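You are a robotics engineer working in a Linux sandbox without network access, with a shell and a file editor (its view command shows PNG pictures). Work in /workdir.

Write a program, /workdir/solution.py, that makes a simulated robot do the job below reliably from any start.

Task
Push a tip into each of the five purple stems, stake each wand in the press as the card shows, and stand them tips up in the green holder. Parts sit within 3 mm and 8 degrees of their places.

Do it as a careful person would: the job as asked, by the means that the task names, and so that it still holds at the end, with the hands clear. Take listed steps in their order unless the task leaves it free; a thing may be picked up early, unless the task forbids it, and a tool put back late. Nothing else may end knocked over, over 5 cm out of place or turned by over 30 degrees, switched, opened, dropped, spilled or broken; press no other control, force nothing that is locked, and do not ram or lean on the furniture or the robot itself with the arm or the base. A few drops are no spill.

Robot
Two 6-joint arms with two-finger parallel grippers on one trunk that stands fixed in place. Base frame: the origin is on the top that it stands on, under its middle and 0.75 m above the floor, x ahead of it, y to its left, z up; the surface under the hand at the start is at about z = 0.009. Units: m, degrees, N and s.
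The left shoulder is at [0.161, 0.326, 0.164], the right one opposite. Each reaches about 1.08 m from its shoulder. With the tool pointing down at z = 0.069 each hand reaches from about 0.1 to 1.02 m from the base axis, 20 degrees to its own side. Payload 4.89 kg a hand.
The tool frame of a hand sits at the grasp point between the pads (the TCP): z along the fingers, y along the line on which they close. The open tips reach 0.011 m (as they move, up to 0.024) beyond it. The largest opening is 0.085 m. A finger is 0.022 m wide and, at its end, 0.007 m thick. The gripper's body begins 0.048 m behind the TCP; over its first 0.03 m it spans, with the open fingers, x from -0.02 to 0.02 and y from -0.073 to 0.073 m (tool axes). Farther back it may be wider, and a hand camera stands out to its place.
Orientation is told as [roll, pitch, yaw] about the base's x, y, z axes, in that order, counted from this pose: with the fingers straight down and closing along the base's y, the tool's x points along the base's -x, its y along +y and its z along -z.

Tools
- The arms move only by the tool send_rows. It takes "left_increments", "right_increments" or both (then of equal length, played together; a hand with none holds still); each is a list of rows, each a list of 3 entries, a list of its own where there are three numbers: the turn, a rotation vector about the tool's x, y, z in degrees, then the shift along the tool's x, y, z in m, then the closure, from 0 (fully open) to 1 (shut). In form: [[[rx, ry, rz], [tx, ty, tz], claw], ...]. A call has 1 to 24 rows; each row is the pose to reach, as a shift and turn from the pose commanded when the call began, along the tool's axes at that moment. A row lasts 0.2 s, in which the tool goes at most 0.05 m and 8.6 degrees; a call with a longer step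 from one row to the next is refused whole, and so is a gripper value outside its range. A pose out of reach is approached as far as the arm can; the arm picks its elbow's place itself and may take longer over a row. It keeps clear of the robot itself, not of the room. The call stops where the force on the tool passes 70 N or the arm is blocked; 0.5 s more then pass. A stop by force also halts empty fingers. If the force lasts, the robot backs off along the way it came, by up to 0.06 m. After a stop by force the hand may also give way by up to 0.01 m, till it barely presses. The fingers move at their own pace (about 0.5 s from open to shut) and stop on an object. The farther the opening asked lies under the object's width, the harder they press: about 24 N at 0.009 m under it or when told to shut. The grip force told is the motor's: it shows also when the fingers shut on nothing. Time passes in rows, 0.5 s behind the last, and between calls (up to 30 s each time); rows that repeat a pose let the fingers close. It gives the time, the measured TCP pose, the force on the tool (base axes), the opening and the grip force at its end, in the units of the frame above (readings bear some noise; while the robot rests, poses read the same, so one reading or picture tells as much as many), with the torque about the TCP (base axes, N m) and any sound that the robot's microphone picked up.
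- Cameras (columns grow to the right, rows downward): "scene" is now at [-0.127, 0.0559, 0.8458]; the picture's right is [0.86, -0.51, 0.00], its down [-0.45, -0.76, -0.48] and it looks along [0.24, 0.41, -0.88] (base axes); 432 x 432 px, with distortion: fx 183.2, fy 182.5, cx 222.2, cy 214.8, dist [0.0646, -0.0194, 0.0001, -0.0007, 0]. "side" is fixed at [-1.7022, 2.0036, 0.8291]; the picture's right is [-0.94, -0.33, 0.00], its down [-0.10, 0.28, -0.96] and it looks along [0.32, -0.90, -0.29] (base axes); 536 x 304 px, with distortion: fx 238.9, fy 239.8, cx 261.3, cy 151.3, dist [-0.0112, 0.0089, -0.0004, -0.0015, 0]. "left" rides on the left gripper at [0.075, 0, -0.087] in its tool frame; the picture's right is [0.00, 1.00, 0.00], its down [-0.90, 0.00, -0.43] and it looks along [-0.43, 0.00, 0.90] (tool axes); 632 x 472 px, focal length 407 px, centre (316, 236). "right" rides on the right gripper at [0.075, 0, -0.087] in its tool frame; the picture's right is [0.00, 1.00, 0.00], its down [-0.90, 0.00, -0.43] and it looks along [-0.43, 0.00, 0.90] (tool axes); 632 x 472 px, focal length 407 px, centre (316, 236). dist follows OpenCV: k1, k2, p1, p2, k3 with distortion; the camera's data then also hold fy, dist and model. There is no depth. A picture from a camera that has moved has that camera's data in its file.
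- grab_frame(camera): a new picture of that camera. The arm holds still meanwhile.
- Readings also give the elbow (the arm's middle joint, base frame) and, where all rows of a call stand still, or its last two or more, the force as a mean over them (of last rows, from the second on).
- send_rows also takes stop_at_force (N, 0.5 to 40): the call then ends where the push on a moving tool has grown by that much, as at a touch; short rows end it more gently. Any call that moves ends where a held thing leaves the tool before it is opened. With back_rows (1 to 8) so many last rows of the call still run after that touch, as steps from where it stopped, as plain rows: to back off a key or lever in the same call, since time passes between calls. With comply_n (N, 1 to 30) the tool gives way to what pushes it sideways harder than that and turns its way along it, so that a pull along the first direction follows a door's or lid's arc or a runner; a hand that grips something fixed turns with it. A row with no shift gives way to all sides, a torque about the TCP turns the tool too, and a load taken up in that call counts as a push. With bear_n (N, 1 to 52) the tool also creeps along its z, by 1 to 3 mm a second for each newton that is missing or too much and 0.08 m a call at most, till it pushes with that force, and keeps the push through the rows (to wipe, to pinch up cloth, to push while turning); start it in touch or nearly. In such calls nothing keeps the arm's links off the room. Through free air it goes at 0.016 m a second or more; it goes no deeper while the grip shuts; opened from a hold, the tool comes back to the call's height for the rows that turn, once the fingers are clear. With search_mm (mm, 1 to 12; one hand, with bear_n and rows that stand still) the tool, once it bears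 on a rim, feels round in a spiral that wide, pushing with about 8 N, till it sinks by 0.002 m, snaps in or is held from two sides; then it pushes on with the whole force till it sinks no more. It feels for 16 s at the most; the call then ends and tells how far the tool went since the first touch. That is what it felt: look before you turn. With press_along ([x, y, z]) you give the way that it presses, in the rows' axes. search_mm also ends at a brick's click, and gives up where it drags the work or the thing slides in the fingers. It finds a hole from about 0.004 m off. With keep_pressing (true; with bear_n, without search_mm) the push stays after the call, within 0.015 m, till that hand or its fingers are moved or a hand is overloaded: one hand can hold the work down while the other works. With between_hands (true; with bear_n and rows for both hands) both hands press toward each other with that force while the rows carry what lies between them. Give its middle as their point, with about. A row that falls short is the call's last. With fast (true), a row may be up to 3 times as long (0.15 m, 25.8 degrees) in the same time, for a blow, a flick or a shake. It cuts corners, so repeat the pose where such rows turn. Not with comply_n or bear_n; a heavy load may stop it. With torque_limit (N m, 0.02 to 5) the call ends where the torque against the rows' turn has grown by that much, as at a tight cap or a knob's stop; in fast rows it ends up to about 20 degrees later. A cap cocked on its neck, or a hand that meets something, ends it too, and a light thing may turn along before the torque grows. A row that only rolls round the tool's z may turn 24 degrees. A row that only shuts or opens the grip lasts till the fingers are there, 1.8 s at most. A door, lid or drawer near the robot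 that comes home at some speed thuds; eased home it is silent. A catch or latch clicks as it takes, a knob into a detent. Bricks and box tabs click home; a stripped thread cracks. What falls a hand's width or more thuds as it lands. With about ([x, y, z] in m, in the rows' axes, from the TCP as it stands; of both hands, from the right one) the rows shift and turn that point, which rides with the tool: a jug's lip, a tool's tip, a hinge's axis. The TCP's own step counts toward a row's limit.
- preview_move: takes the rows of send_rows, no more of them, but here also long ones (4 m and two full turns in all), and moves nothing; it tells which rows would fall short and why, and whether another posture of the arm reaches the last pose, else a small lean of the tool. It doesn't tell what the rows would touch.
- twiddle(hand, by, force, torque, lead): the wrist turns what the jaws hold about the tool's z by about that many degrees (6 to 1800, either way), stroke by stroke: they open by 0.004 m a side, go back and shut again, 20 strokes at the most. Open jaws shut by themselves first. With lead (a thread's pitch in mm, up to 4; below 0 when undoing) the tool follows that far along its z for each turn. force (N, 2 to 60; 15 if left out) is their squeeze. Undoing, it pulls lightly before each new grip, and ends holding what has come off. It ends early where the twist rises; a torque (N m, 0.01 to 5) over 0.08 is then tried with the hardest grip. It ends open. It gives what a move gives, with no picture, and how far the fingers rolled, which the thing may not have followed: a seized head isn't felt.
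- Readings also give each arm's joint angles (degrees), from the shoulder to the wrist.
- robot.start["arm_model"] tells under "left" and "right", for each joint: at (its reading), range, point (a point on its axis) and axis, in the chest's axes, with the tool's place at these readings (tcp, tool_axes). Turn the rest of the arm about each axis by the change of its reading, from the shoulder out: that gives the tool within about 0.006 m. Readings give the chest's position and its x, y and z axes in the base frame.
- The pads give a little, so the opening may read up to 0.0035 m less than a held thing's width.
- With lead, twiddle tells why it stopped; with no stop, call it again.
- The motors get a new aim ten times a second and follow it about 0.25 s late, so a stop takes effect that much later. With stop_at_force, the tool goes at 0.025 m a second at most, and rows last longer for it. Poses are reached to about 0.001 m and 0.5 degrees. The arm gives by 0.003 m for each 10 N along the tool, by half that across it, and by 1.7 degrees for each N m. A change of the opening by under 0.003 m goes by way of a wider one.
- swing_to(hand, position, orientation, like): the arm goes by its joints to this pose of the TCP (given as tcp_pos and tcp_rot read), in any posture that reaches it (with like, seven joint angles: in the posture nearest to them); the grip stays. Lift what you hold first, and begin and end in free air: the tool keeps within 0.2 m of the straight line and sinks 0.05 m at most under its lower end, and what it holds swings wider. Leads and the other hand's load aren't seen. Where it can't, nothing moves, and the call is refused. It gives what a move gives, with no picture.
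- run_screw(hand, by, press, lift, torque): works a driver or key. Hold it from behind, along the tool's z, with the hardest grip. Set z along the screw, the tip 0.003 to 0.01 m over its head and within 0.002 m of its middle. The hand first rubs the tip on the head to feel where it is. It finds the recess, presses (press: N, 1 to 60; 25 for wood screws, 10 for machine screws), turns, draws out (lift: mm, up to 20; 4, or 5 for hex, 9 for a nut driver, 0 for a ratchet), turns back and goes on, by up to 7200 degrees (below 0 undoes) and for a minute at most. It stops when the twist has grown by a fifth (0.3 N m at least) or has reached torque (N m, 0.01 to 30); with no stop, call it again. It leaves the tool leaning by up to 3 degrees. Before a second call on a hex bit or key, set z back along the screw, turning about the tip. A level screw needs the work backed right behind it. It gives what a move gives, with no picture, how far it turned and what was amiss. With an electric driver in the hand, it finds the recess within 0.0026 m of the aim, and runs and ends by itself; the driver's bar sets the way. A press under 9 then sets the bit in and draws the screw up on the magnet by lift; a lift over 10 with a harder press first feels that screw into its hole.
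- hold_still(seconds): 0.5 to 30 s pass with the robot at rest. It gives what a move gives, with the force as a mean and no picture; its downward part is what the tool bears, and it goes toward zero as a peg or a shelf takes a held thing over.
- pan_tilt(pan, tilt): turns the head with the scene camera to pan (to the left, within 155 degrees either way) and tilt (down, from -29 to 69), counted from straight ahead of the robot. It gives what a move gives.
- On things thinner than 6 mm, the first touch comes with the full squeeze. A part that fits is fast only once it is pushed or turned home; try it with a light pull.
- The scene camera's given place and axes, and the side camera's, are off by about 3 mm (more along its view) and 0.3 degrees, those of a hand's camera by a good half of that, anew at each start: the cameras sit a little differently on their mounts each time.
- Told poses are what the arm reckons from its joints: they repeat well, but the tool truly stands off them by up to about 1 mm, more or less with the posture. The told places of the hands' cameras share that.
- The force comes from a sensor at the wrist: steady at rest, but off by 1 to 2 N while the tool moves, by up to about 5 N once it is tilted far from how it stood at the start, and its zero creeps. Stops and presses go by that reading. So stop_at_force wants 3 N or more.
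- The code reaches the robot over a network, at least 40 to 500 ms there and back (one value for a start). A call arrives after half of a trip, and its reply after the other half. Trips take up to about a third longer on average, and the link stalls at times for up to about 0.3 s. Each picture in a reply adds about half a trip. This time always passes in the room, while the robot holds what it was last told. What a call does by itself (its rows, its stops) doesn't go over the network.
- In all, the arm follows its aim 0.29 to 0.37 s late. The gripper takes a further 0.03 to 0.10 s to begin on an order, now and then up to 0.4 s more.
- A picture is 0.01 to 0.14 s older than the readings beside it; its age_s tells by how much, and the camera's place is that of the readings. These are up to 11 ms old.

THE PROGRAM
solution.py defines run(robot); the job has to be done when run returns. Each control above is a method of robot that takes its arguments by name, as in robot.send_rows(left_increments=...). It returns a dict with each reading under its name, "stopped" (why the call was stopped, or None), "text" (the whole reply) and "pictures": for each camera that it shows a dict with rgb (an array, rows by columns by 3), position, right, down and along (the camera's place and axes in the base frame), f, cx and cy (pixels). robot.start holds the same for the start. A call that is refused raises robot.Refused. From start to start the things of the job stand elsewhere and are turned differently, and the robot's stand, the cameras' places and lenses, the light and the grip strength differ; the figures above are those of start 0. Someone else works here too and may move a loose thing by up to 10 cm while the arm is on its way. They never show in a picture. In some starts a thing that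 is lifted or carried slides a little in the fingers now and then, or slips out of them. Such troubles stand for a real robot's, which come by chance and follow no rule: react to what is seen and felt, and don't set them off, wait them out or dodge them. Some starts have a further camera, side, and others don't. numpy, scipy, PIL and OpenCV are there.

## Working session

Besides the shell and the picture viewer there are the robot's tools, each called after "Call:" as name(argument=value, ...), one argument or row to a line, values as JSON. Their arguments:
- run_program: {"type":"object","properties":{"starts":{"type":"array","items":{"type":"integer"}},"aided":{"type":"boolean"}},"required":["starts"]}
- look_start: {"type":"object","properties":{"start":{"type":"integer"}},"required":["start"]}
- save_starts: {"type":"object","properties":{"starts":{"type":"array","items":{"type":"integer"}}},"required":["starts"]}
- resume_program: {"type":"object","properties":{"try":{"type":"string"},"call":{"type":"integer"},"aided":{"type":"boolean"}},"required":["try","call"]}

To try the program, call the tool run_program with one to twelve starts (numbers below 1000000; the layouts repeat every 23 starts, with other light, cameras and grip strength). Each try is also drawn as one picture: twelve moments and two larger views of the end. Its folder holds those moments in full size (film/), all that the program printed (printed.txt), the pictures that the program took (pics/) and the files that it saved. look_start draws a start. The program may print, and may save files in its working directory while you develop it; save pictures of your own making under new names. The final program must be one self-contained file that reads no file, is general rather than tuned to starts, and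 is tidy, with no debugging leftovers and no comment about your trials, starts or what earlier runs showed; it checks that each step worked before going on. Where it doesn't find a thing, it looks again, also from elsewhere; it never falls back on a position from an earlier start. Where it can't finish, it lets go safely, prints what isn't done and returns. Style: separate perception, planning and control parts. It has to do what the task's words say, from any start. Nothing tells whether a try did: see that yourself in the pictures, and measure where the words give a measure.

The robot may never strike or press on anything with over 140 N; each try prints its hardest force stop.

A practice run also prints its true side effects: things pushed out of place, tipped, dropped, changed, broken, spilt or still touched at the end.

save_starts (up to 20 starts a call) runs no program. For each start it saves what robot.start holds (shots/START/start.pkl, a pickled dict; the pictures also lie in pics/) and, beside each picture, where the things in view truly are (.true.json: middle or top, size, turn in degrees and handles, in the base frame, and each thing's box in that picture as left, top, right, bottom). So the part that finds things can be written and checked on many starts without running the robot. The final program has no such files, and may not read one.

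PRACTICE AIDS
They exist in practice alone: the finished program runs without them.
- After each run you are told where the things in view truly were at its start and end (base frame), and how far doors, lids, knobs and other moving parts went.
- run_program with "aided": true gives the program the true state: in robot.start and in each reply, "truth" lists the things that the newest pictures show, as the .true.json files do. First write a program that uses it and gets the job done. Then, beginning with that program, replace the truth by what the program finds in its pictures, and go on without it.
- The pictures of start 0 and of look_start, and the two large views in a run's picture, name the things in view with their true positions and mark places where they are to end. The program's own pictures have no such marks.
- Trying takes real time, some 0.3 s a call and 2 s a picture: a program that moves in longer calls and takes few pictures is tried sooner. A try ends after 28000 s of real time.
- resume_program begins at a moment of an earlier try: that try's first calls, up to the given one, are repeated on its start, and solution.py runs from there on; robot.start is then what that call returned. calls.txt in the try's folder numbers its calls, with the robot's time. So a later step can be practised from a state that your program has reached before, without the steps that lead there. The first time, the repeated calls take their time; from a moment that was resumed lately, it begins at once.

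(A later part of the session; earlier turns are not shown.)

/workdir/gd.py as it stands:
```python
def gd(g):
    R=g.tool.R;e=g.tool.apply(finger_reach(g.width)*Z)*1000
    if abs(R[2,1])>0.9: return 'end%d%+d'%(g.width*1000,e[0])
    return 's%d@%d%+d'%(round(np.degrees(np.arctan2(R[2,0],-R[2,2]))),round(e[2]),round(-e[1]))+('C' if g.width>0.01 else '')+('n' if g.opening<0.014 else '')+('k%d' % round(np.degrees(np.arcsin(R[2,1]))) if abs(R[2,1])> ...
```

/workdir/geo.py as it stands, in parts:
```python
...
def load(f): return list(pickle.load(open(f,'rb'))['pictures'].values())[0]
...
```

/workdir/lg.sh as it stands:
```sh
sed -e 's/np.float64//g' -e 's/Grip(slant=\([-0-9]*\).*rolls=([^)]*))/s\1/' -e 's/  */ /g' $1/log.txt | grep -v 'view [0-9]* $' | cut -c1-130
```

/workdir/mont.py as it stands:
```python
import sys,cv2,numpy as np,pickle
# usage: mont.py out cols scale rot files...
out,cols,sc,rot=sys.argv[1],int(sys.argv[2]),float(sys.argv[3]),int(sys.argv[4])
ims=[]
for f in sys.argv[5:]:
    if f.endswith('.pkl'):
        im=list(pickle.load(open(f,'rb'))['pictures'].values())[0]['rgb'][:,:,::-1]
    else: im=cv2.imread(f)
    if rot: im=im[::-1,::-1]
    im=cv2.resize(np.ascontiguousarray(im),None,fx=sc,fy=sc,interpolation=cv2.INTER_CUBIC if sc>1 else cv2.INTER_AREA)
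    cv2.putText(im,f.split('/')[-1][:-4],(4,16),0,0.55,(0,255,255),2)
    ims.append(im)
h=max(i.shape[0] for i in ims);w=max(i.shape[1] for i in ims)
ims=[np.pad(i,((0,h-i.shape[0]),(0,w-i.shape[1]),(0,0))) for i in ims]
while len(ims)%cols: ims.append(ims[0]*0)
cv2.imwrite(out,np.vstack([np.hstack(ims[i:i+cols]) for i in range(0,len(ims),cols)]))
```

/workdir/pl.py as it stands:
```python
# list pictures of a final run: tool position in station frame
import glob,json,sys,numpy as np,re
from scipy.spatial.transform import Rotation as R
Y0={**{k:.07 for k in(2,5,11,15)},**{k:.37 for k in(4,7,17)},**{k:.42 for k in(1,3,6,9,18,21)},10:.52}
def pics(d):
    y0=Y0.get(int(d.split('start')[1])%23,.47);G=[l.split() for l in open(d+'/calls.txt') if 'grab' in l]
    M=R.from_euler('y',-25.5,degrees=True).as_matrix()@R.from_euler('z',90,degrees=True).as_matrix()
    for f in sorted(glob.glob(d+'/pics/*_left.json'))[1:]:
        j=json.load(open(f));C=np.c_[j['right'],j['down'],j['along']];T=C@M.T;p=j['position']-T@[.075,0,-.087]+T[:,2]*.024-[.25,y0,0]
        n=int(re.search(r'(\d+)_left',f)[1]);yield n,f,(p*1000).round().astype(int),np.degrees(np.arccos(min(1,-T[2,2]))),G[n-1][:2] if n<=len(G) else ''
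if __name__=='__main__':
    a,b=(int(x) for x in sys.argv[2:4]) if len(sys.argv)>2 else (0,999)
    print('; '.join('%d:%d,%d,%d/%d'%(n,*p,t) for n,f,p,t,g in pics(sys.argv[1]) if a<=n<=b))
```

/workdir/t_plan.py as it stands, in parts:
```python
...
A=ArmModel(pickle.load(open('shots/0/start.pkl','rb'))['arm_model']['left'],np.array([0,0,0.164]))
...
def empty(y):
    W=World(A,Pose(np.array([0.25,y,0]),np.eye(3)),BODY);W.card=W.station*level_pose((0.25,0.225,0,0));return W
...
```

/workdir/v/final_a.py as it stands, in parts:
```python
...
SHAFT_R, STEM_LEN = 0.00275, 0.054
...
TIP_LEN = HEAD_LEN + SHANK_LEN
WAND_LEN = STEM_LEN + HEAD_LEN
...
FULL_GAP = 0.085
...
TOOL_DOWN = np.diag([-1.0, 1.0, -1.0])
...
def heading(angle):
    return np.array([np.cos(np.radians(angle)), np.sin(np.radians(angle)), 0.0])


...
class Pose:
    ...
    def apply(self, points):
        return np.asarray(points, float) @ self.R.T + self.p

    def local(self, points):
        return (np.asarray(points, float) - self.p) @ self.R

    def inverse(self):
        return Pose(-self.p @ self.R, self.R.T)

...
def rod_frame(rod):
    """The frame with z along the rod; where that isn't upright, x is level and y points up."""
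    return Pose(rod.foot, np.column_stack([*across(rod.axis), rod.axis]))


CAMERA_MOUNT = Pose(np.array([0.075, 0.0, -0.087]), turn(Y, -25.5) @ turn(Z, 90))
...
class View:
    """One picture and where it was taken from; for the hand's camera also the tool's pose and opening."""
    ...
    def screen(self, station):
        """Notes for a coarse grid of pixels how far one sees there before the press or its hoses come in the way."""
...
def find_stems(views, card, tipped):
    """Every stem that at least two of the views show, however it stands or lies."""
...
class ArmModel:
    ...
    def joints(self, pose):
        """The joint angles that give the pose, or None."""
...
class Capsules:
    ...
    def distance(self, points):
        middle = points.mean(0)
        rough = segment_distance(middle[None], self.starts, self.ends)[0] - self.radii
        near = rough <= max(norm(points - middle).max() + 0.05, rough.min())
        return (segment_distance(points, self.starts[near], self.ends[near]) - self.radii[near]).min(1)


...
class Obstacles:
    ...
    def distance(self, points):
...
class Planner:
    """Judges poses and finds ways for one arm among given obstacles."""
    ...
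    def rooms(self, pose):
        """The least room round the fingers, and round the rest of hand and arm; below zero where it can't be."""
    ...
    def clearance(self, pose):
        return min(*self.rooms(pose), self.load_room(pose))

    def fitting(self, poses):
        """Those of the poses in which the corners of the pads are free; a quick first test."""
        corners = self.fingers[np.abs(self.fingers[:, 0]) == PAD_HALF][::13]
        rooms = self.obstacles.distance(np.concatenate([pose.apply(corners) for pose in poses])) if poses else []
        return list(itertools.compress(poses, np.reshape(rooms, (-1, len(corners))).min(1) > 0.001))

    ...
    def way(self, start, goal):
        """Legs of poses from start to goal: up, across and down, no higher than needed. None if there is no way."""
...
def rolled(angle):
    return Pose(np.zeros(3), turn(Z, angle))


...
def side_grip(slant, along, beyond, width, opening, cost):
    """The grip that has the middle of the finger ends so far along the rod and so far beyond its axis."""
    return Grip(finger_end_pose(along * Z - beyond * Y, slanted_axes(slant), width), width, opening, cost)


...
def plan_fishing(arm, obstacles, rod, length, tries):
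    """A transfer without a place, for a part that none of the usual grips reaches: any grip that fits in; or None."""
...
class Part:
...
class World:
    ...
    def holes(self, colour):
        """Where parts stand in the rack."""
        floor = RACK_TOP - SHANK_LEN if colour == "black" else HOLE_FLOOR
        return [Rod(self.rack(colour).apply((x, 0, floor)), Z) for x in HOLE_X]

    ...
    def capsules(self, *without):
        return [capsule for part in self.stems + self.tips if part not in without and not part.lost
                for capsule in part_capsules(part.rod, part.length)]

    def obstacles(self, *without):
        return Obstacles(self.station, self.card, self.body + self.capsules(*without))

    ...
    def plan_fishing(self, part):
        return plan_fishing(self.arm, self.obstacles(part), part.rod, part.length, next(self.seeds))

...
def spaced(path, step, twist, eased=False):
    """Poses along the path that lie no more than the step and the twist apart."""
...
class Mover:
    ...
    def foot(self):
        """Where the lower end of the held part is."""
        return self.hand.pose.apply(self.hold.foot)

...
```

View /workdir/m.png

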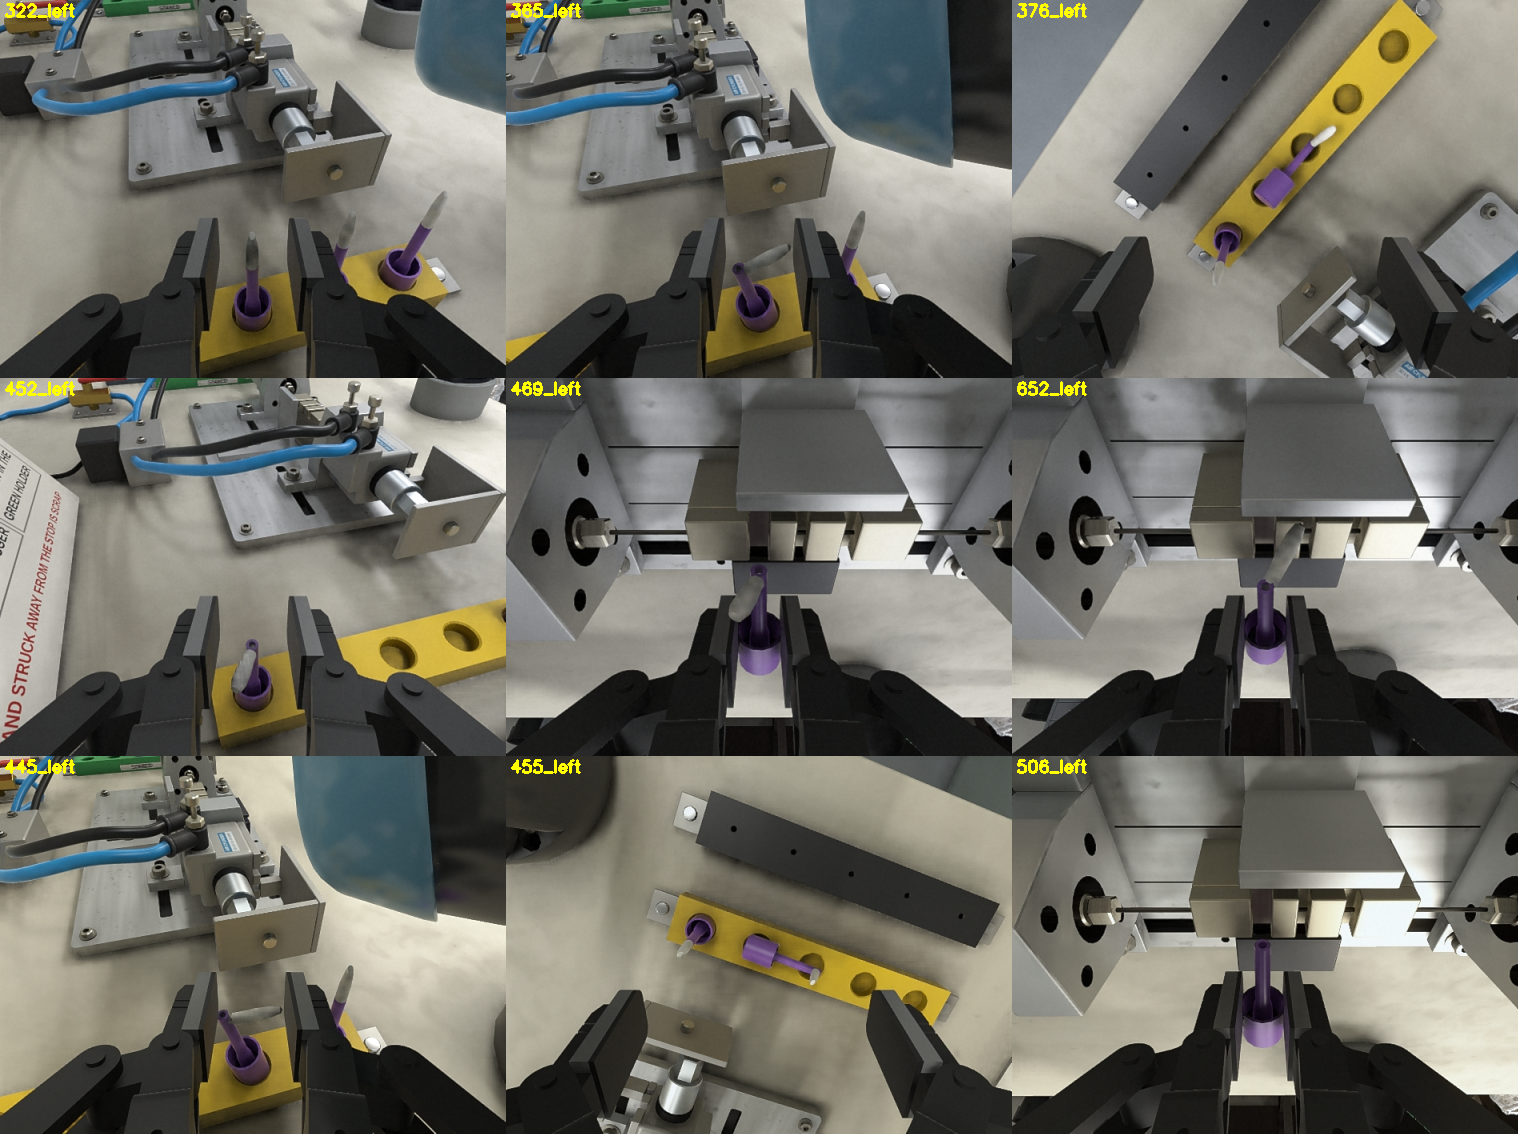

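```bash
cd /workdir; sed -n '358,366p' runs/051_start107/calls.txt; sed -n '440,446p' runs/051_start103/calls.txt; for s in 25 28; do ./lg.sh runs/047_start$s | grep -A3 -E 'pick \[ ?0.01[789] 0.28.*s70'; done; cat > x.py <<'E'
from t_plan import *
import json
def tool(f):
    j=json.load(open(f));C=Rotation.from_matrix(np.c_[j['right'],j['down'],j['along']]).as_matrix();return Pose(np.array(j['position']),C)*CAMERA_MOUNT.inverse()
W=empty(0.07);W.stems=[Part(h,WAND_LEN) for h in W.holes('yellow')[:2]+W.holes('green')[:3]]
a,b=tool('runs/051_start107/pics/362_left.json'),tool('runs/051_start107/pics/365_left.json')
P=Planner(A,W.obstacles(),0.028);legs=P.way(a,b);print([len(l) for l in legs])
rows=[pose for leg in legs for pose in spaced(leg,0.035,8.0,eased=True)];print(len(rows))
C=Capsules(W.capsules())
for r in rows[-18:]: print((W.station.local(r.apply(0.024*Z))*1000).round(),np.degrees(A.joints(r)).round(),round(P.clearance(r)*1000,1),round(C.distance(r.apply(P.fingers)).min()*1000,1))
E
python3 x.py
```

```text
358 756.8 s send_rows
359 756.9 s grab_frame
360 757.2 s grab_frame
361 758.6 s send_rows
362 760.7 s send_rows
363 762.1 s send_rows
364 763.4 s send_rows
365 765.4 s send_rows
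366 767.7 s send_rows
440 1106.7 s send_rows
441 1108.1 s send_rows
442 1110.5 s send_rows
443 1110.9 s grab_frame
444 1116.3 s send_rows
445 1117.7 s send_rows
446 1118.1 s grab_frame
 949.8 pick [0.018 0.286 0.011] [0. 0. 1.] s70@21+7C -> [-0.053 0.015 0.054] 1.19
 961.2 refit [ 0.54 -1.03 0. ] [0.96 0.88 1. ] 46
 966.8 gap 0.0175 [0.1 0.09 0.58] 36.9
 982.9 view 420 TRUE held off [0.1 0.4 0.8] tilt 92/92
 890.3 pick [0.018 0.286 0.011] [0. 0. 1.] s70@21+7C -> [-0.053 0.015 0.054] 1.2
 901.4 refit [-0.06 -1.35 0. ] [0.98 0.93 1. ] 45
 906.7 gap 0.0185 [-1.34 1.1 4.58] 39.3
 918.7 THUD
[15, 74, 19, 15]
36
[172. 191. 140.] [ 24.   4. 122.  80.  53.  21.] 63.4 157.8
[180. 224. 140.] [ 29.   4. 122.  79.  54.  20.] 70.7 152.6
[189. 257. 139.] [ 34.   4. 121.  79.  54.  19.] 69.4 154.1
[198. 290. 139.] [ 38.   5. 120.  79.  55.  17.] 66.3 161.7
[202. 306. 139.] [ 40.   5. 120.  79.  55.  17.] 64.9 167.3
[204. 313. 139.] [ 41.   6. 120.  79.  55.  17.] 64.4 170.0
[194. 314. 135.] [ 42.   6. 120.  78.  56.  16.] 68.9 159.8
[168. 319. 126.] [ 44.   6. 122.  76.  59.  15.] 80.5 135.0
[142. 323. 116.] [ 47.   7. 124.  74.  62.  13.] 85.3 111.5
[116. 327. 107.] [ 49.   9. 126.  73.  65.  11.] 76.2 89.7
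[ 90. 331.  98.] [ 52.  11. 127.  72.  68.   9.] 67.2 70.0
[ 78. 333.  93.] [ 54.  12. 128.  72.  70.   8.] 62.3 62.3
[ 72. 333.  91.] [ 54.  12. 129.  72.  70.   7.] 59.8 59.8
[ 65. 326.  89.] [ 55.  11. 130.  73.  71.   7.] 49.8 49.8
[ 47. 308.  84.] [ 55.   9. 134.  75.  71.   7.] 25.5 25.5
[ 30. 291.  79.] [ 56.   7. 139.  76.  72.   7.] 4.6 4.6
[ 21. 282.  77.] [ 57.   6. 141.  77.  73.   7.] 7.9 7.9
[ 17. 278.  76.] [ 57.   5. 141.  78.  73.   6.] 9.4 10.4
```

```bash
cd /workdir; python3 pl.py runs/051_start102 10 470 | cut -c1-2600; echo; python3 pl.py runs/051_start104 10 430
```

```text
12:33,300,180/0; 14:39,316,91/16; 17:24,343,162/0; 21:76,300,153/0; 24:55,270,153/0; 28:183,233,51/14; 36:20,284,70/74; 45:19,285,94/75; 48:36,210,82/15; 58:32,202,119/10; 61:64,185,113/4; 64:-1,210,112/4; 67:37,224,119/10; 69:68,207,113/4; 72:3,231,112/4; 76:-38,400,81/0; 83:-24,286,70/0; 89:-24,286,94/0; 92:41,315,81/0; 98:60,286,70/0; 104:60,285,94/0; 107:-77,325,81/0; 113:101,286,71/0; 119:101,286,94/0; 124:28,192,118/10; 126:53,216,113/4; 128:9,163,113/4; 133:49,212,75/51; 134:49,212,75/51; 143:19,190,119/10; 145:50,174,113/4; 147:-14,198,113/4; 149:37,224,119/10; 152:68,208,113/4; 154:3,231,113/4; 158:18,192,119/10; 161:0,220,113/4; 164:44,168,113/4; 167:46,236,119/10; 170:28,265,113/4; 173:72,213,112/4; 183:-24,287,98/0; 199:17,286,98/0; 217:61,286,98/0; 235:102,286,98/0; 247:104,281,76/65; 254:-33,16,93/25; 256:-33,16,61/25; 268:-28,15,85/26; 270:-31,15,88/30; 277:-28,-284,55/60; 282:-27,-284,78/60; 286:60,279,77/69; 293:-32,16,91/22; 295:-33,16,60/21; 306:-30,15,83/22; 309:-30,16,87/30; 316:15,-285,55/60; 321:14,-285,78/60; 324:19,280,76/69; 332:-33,16,91/22; 334:-33,16,61/22; 344:-29,16,84/22; 346:-31,14,87/29; 357:65,-276,119/10; 359:46,-247,113/4; 362:90,-300,113/4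; 366:22,-234,79/62; 374:58,-284,71/44; 404:-138,110,119/10; 406:-168,113,113/4; 409:-104,127,112/4; 412:-140,109,81/15; 420:60,-284,71/14; 433:58,-283,94/14; 437:-18,284,76/69; 444:-33,15,92/22; 446:-33,16,60/22; 458:-30,15,84/22; 460:-35,16,89/34; 467:102,-283,53/54

10:32,301,179/0; 12:37,318,91/16; 15:35,345,162/0; 19:75,301,153/0; 22:55,271,153/0; 26:160,392,82/0; 35:-24,284,70/0; 41:-23,284,93/0; 44:224,389,50/14; 53:21,284,70/75; 59:21,284,93/75; 62:212,255,81/0; 69:60,284,70/0; 75:60,284,93/0; 78:-111,322,81/0; 85:103,284,70/0; 91:103,284,93/0; 94:157,211,81/0; 101:144,284,70/0; 106:144,283,93/0; 117:-23,284,98/0; 137:16,280,118/10; 139:47,264,113/4; 141:-18,288,112/4; 155:67,359,118/10; 159:48,388,113/4; 162:92,336,112/4; 172:20,284,98/0; 189:60,284,98/0; 205:102,284,97/0; 236:-141,317,118/10; 238:-109,302,112/4; 241:-174,326,112/4; 258:-50,329,119/10; 262:-68,357,112/4; 265:-24,305,113/4; 282:-107,347,119/10; 284:-140,339,113/4; 288:-76,363,112/4; 304:143,286,104/75; 317:153,284,118/10; 320:148,321,112/4; 323:157,250,112/4; 326:189,229,118/10; 329:193,263,113/4; 332:193,195,112/4; 334:189,369,118/10; 338:183,405,112/4; 341:193,334,112/4; 343:49,229,118/10; 345:61,259,113/4; 347:52,195,112/4; 350:49,369,119/10; 352:62,398,112/4; 354:52,335,112/4; 356:189,68,118/10; 359:193,103,113/4; 362:193,34,112/4; 365:49,69,118/10; 368:43,105,113/4; 371:53,34,112/4; 373:-92,228,118/10; 375:-87,263,113/4; 377:-88,195,112/4; 380:-91,369,118/10; 382:-87,404,112/4; 384:-87,335,112/4; 386:-46,100,188/0; 388:-87,103,113/4; 390:289,-51,118/20; 393:276,-1,147/4; 396:277,-101,104/14; 398:189,-91,119/10; 401:193,-58,113/4; 404:193,-126,112/4; 406:49,-89,119/10; 411:61,-61,112/4; 414:53,-126,112/4; 416:-54,-157,135/14; 419:189,-249,118/10; 421:193,-218,112/4; 424:192,-286,112/4; 428:49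,-251,118/10; 430:52,-217,113/4
```

```bash
cd /workdir; d=runs/051_start102/pics; e=runs/051_start104/pics; python3 mont.py m.png 3 0.75 0 $d/058_left.png $d/124_left.png $d/143_left.png $e/137_left.png $e/155_left.png $e/236_left.png $e/282_left.png $e/304_left.png $e/317_left.png; sed -n '48,58p;133,146p' runs/051_start102/calls.txt | paste -s
```

```text
48 108.7 s grab_frame	49 115.1 s send_rows	50 115.2 s grab_frame	51 119.2 s send_rows	52 119.3 s grab_frame	53 125.1 s send_rows	54 125.2 s grab_frame	55 156.8 s send_rows	56 160.1 s send_rows	57 160.2 s grab_frame	58 161.6 s send_rows	133 472.4 s send_rows	134 472.6 s grab_frame	135 478.9 s send_rows	136 479.0 s grab_frame	137 484.8 s send_rows	138 489.4 s send_rows	139 489.5 s grab_frame	140 495.4 s send_rows	141 498.1 s send_rows	142 498.2 s grab_frame	143 503.1 s send_rows	144 506.3 s send_rows	145 507.8 s send_rows	146 508.9 s send_rows
```

View /workdir/m.png

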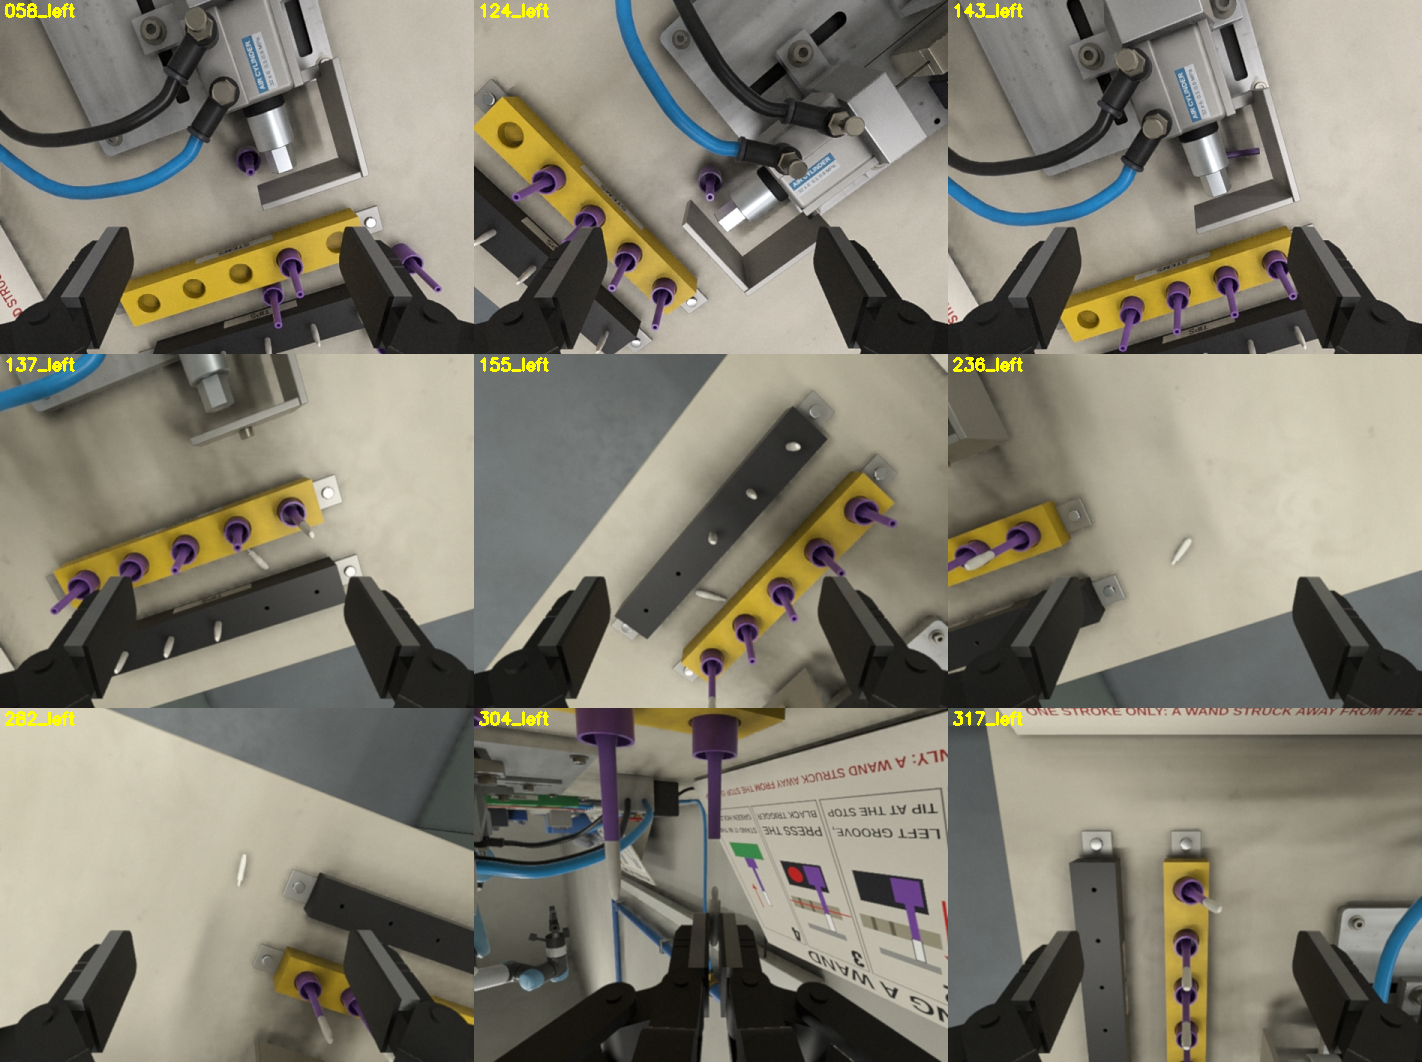

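```bash
cd /workdir; cat > cr.py <<'E'
# cr.py out cols size scale  dir:pic:x,y,z(mm, station) ...
import sys,cv2,json,numpy as np
from pl import Y0
out,cols,sz,sc=sys.argv[1],int(sys.argv[2]),int(sys.argv[3]),float(sys.argv[4]);ims=[]
for a in sys.argv[5:]:
    d,ns,p=a.split(':');y0=Y0.get(int(d.split('_')[1])%23,.47);p=np.array(p.split(','),float)/1000+(.25,y0,0)
    for n in ns.split(','):
        f='runs/%s/pics/%03d_left'%(d.replace('_','_start'),int(n));j=json.load(open(f+'.json'));s=(p-j['position'])@np.c_[j['right'],j['down'],j['along']]
        im=cv2.getRectSubPix(cv2.imread(f+'.png'),(sz,sz),(316+407*s[0]/s[2],236+407*s[1]/s[2]));im=cv2.resize(im,None,fx=sc,fy=sc,interpolation=cv2.INTER_CUBIC)
        cv2.putText(im,d[4:]+':'+n,(4,16),0,0.55,(0,255,255),2);ims.append(im)
while len(ims)%cols: ims.append(ims[0]*0)
cv2.imwrite(out,np.vstack([np.hstack(ims[i:i+cols]) for i in range(0,len(ims),cols)]))
E
python3 cr.py m.png 4 130 2.4 051_104:320,323,329,338:144,285,55 051_102:14,48,61,133:36,209,35; python3 pl.py runs/051_start104 440 560; python3 - <<'E'
import glob
for s,lo,hi in ((104,270,320),(102,40,62)):
    d='/workdir/runs/051_start%d'%s;P=sorted(int(f.split('/')[-1][:3]) for f in glob.glob(d+'/pics/*_left.json'))[1:];L=open(d+'/calls.txt').read().splitlines();G=[i for i,l in enumerate(L) if 'grab' in l][1:]
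    I=[g for p,g in zip(P,G) if lo<=p<=hi];M=dict(zip(G,P))
    print(' | '.join(' '.join(l.split()[:2])+(' PIC%d'%M[i] if i in M else '') for i,l in enumerate(L) if I[0]<=i<=I[-1]))
E
```

```text
440:278,-301,104/14; 444:-91,-251,118/10; 446:-93,-234,118/5; 449:-87,-286,113/4; 452:188,-394,118/10; 454:193,-357,113/4; 457:180,-390,119/15; 461:49,-391,118/10; 463:52,-357,113/4; 466:52,-426,113/4; 469:-92,-392,119/10; 471:-87,-357,113/4; 474:-88,-426,112/4; 477:151,289,118/10; 481:132,319,112/4; 484:176,266,113/4; 486:187,234,118/10; 489:168,263,113/4; 492:213,210,112/4; 494:187,374,118/10; 497:168,403,112/4; 501:213,350,112/4; 503:48,234,118/10; 506:28,263,112/4; 509:72,210,112/4; 511:47,374,118/10; 514:28,403,112/4; 517:73,351,112/4; 520:188,72,118/10; 523:168,102,112/4; 526:212,50,113/4; 528:62,86,115/0; 531:28,103,113/4; 534:73,50,112/4; 536:-93,234,118/10; 539:-120,259,112/4; 543:-67,211,113/4; 545:-93,374,118/10; 548:-112,403,113/4; 551:-67,350,112/4; 553:-53,108,188/0; 555:-93,105,112/4; 557:-46,69,104/14; 560:292,-59,119/20
241 548.0 PIC282 | 242 552.0 | 243 552.2 PIC284 | 244 558.2 | 245 561.0 | 246 561.2 PIC288 | 247 566.7 | 248 572.1 | 249 573.8 | 250 575.1 | 251 577.4 | 252 579.5 | 253 580.8 | 254 582.1 | 255 584.0 | 256 586.0 | 257 592.1 | 258 594.2 | 259 600.3 | 260 603.3 | 261 603.5 PIC304 | 262 605.9 | 263 608.0 | 264 610.1 | 265 612.1 | 266 614.2 | 267 616.3 | 268 618.4 | 269 621.4 | 270 627.4 | 271 631.6 | 272 633.3 | 273 633.5 PIC317 | 274 639.6 | 275 643.9 | 276 644.1 PIC320
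34 78.5 PIC45 | 35 84.0 | 36 84.1 PIC48 | 37 85.5 | 38 87.6 | 39 88.9 | 40 90.9 | 41 93.2 | 42 97.4 | 43 98.7 | 44 98.8 PIC58 | 45 102.7 | 46 102.8 PIC61
```

View /workdir/m.png

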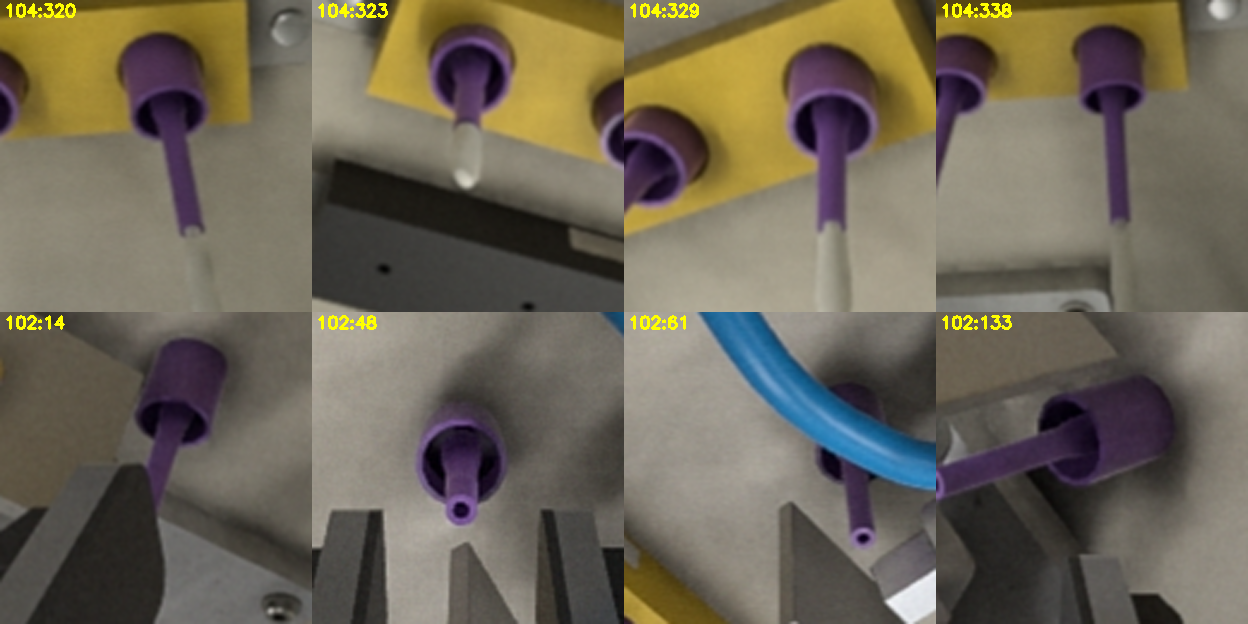

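```bash
cd /workdir; cat >> lib.py <<'E'
import json
def loadp(d,n,gap=FULL_GAP):
    f='/workdir/runs/%s/pics/%03d_left'%(d.replace('_','_start'),n);j=json.load(open(f+'.json'));j['rgb']=cv2.imread(f+'.png')[:,:,::-1].copy()
    V=View(j,None,gap);V.tool=V.camera*CAMERA_MOUNT.inverse();return V
E
cat > x.py <<'E'
from t_plan import *
W=empty(0.52)
for ns in ((58,61,64),(124,126,128)):
    F=find_stems([loadp('051_102',n).screen(W.station) for n in ns],W.card,False);print([(W.station.local(r.foot)*1000).round(1) for r in F])
W.stems=[Part(h,STEM_LEN) for h in W.holes('yellow')[:4]];r=min(F,key=lambda r:r.foot[1]);p=Part(r,STEM_LEN);W.stems.append(p);W.tips=[Part(h,TIP_LEN) for h in W.holes('black')]
CUR=Pose(np.array([0.35,0.6,0.3]),TOOL_DOWN);ob=W.obstacles(p);res=[]
for slant in (0,-10,10,-20,20,-30,30,-40,40,-55,55):
  for along in (0.046,0.049):
    for aside in (0,-0.004,0.004,-0.007,0.007):
        g=side_grip(slant,along,0.002*abs(heading(slant)[1])+aside,2*SHAFT_R,0.0105,0);P=Planner(A,ob,0.0105)
        for a in range(0,360,5):
            pose=rod_frame(r)*rolled(a)*g.tool
            if P.fitting([pose]): res.append((round(min(P.rooms(pose))*1000,1),slant,along,aside,a,np.round(np.array(P.rooms(pose))*1000,1)))
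res.sort(key=lambda x:-x[0])
for x in res[:12]: print(x)
print([x for x in res if x[3]==0][:3])
log=print
for k in range(2): t=plan_fishing(A,ob,r,STEM_LEN,k)
E
time python3 x.py
```

```text
[array([ 18.4, 284.9,  14.6]), array([-73.5, 323. ,   0.3])]
[array([ 20.9, 197.8,   4.1]), array([ 17.8, 284.7,  14.5]), array([ 58.9, 284.3,  14.4])]
(np.float64(3.2), -10, 0.049, 0.007, 325, array([3.2, 4.4]))
(np.float64(3.2), 10, 0.049, 0.007, 325, array([3.2, 4.4]))
(np.float64(2.7), -10, 0.049, 0.007, 320, array([2.7, 6.4]))
(np.float64(2.7), -10, 0.049, 0.007, 330, array([3.3, 2.7]))
(np.float64(2.7), 10, 0.049, 0.007, 320, array([2.7, 6.4]))
(np.float64(2.7), 10, 0.049, 0.007, 330, array([3.3, 2.7]))
(np.float64(2.6), 0, 0.049, -0.007, 130, array([2.6, 2.7]))
(np.float64(2.6), 0, 0.049, 0.007, 310, array([2.6, 2.7]))
(np.float64(2.6), -20, 0.049, 0.007, 335, array([2.6, 7. ]))
(np.float64(2.6), 20, 0.049, 0.007, 335, array([2.6, 7. ]))
(np.float64(2.4), -10, 0.049, -0.004, 115, array([2.4, 4. ]))
(np.float64(2.4), 10, 0.049, -0.004, 115, array([2.4, 4. ]))
[(np.float64(2.0), 10, 0.049, 0, 260, array([ 2. , 11.4])), (np.float64(1.9), -10, 0.049, 0, 265, array([ 1.9, 13.4])), (np.float64(1.9), 10, 0.049, 0, 265, array([ 1.9, 13.4]))]
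real	0m59.155s
user	0m59.019s
sys	0m0.252s
```

```bash
cd /workdir; python3 pl.py runs/051_start106 24 330 | cut -c1-1500; echo; python3 pl.py runs/051_start108 24 330 | cut -c1-1500; echo; python3 pl.py runs/051_start107 24 66; echo;  python3 pl.py runs/051_start103 24 76
```

```text
24:50,263,153/0; 27:49,230,119/10; 29:61,260,113/4; 32:53,196,113/4; 35:49,370,119/10; 37:62,400,113/4; 40:53,335,112/4; 43:-91,230,119/10; 45:-87,265,113/4; 48:-87,196,113/4; 51:-91,370,119/10; 53:-87,404,113/4; 56:-87,336,113/4; 58:189,230,118/10; 62:193,265,113/4; 66:193,196,113/4; 69:190,370,119/10; 73:184,406,113/4; 76:193,336,113/4; 79:49,70,119/10; 83:43,106,113/4; 87:53,35,113/4; 91:-47,101,188/0; 93:-87,105,113/4; 96:189,70,119/10; 99:193,104,113/4; 103:193,36,113/4; 105:68,-90,116/0; 109:61,-60,113/4; 113:53,-124,113/4; 115:-54,-155,136/14; 118:189,-90,119/10; 121:193,-56,113/4; 125:193,-125,112/4; 127:290,-50,118/20; 131:277,1,147/4; 133:277,-100,104/14; 137:49,-250,119/10; 139:52,-216,112/4; 142:53,-285,113/4; 146:-91,-250,119/10; 148:-94,-234,117/5; 151:-87,-285,113/4; 155:188,-248,118/10; 157:193,-216,113/4; 160:193,-285,112/4; 164:290,-253,119/20; 166:278,-201,105/14; 168:277,-299,104/14; 172:49,-390,119/10; 174:53,-356,113/4; 177:53,-424,113/4; 181:-91,-390,119/10; 183:-88,-356,113/4; 186:-87,-425,113/4; 190:188,-392,119/10; 192:193,-356,112/4; 195:180,-390,119/15; 199:-17,360,119/10; 202:-36,389,113/4; 205:9,337,112/4; 209:39,234,81/0; 215:-23,285,70/0; 234:-24,284,93/0; 236:219,394,81/0; 243:18,285,71/0; 253:197,260,118/10; 255:229,244,113/4; 257:164,269,112/4; 260:23,389,82/0; 266:19,285,70/0; 273:18,285,94/0; 275:181,380,81/0; 281:60,285,71/0; 287:61,285,94/0; 290:117,246,81/0; 296:102,285,70/0; 301:102,284,94/0; 303:200,267,82/0; 309:145,285,70/0; 315:145

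26:48,232,119/10; 28:61,262,113/4; 31:52,197,113/4; 34:48,371,119/10; 36:60,402,113/4; 39:52,337,113/4; 44:210,298,50/0; 45:210,298,50/0; 60:207,221,119/10; 63:231,245,113/4; 65:187,193,114/4; 70:-66,314,49/0; 71:-66,314,49/0; 85:-104,299,119/10; 88:-73,284,112/4; 91:-137,307,113/4; 93:-103,364,119/10; 96:-72,348,113/4; 98:-137,371,113/4; 101:-103,223,119/10; 103:-72,208,113/4; 106:-137,231,114/4; 109:200,263,55/45; 116:206,232,119/10; 120:187,262,114/4; 124:232,209,113/4; 127:-101,342,54/45; 135:-23,285,70/44; 144:-23,285,91/44; 148:200,264,55/45; 156:19,285,71/44; 165:20,285,95/44; 167:40,199,82/0; 174:59,286,71/0; 179:60,285,94/0; 181:43,211,91/0; 183:69,227,101/0; 186:17,197,101/0; 188:43,212,131/0; 190:63,177,121/0; 193:40,203,120/10; 195:71,188,113/4; 198:7,212,113/4; 200:37,223,119/10; 202:68,208,113/4; 205:3,231,113/4; 207:177,223,120/10; 209:208,208,114/4; 211:143,232,114/4; 214:38,64,119/10; 216:69,48,113/4; 219:5,80,114/4; 221:-103,223,119/10; 224:-72,207,113/4; 226:-137,230,113/4; 228:37,363,119/10; 230:67,348,112/4; 232:3,371,113/4; 236:108,211,82/0; 242:101,286,71/0; 250:101,286,94/0; 252:218,380,81/0; 258:143,287,71/0; 264:143,287,95/0; 273:-24,285,98/0; 289:17,287,99/0; 307:60,286,99/0; 323:101,286,99/0

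24:54,264,153/0; 28:230,278,49/0; 29:230,278,49/0; 45:207,319,118/10; 49:232,343,113/4; 53:188,290,112/4; 59:198,361,53/35

25:54,275,153/0; 28:50,227,118/10; 32:53,264,112/4; 36:53,196,112/4; 39:85,369,151/0; 43:54,403,113/4; 47:53,335,112/4; 50:-57,218,152/0; 52:-81,179,105/14; 56:-63,469,166/14; 60:-19,301,166/14; 63:189,227,119/10; 67:194,264,113/4; 71:193,195,112/4; 75:88,201,81/14
```

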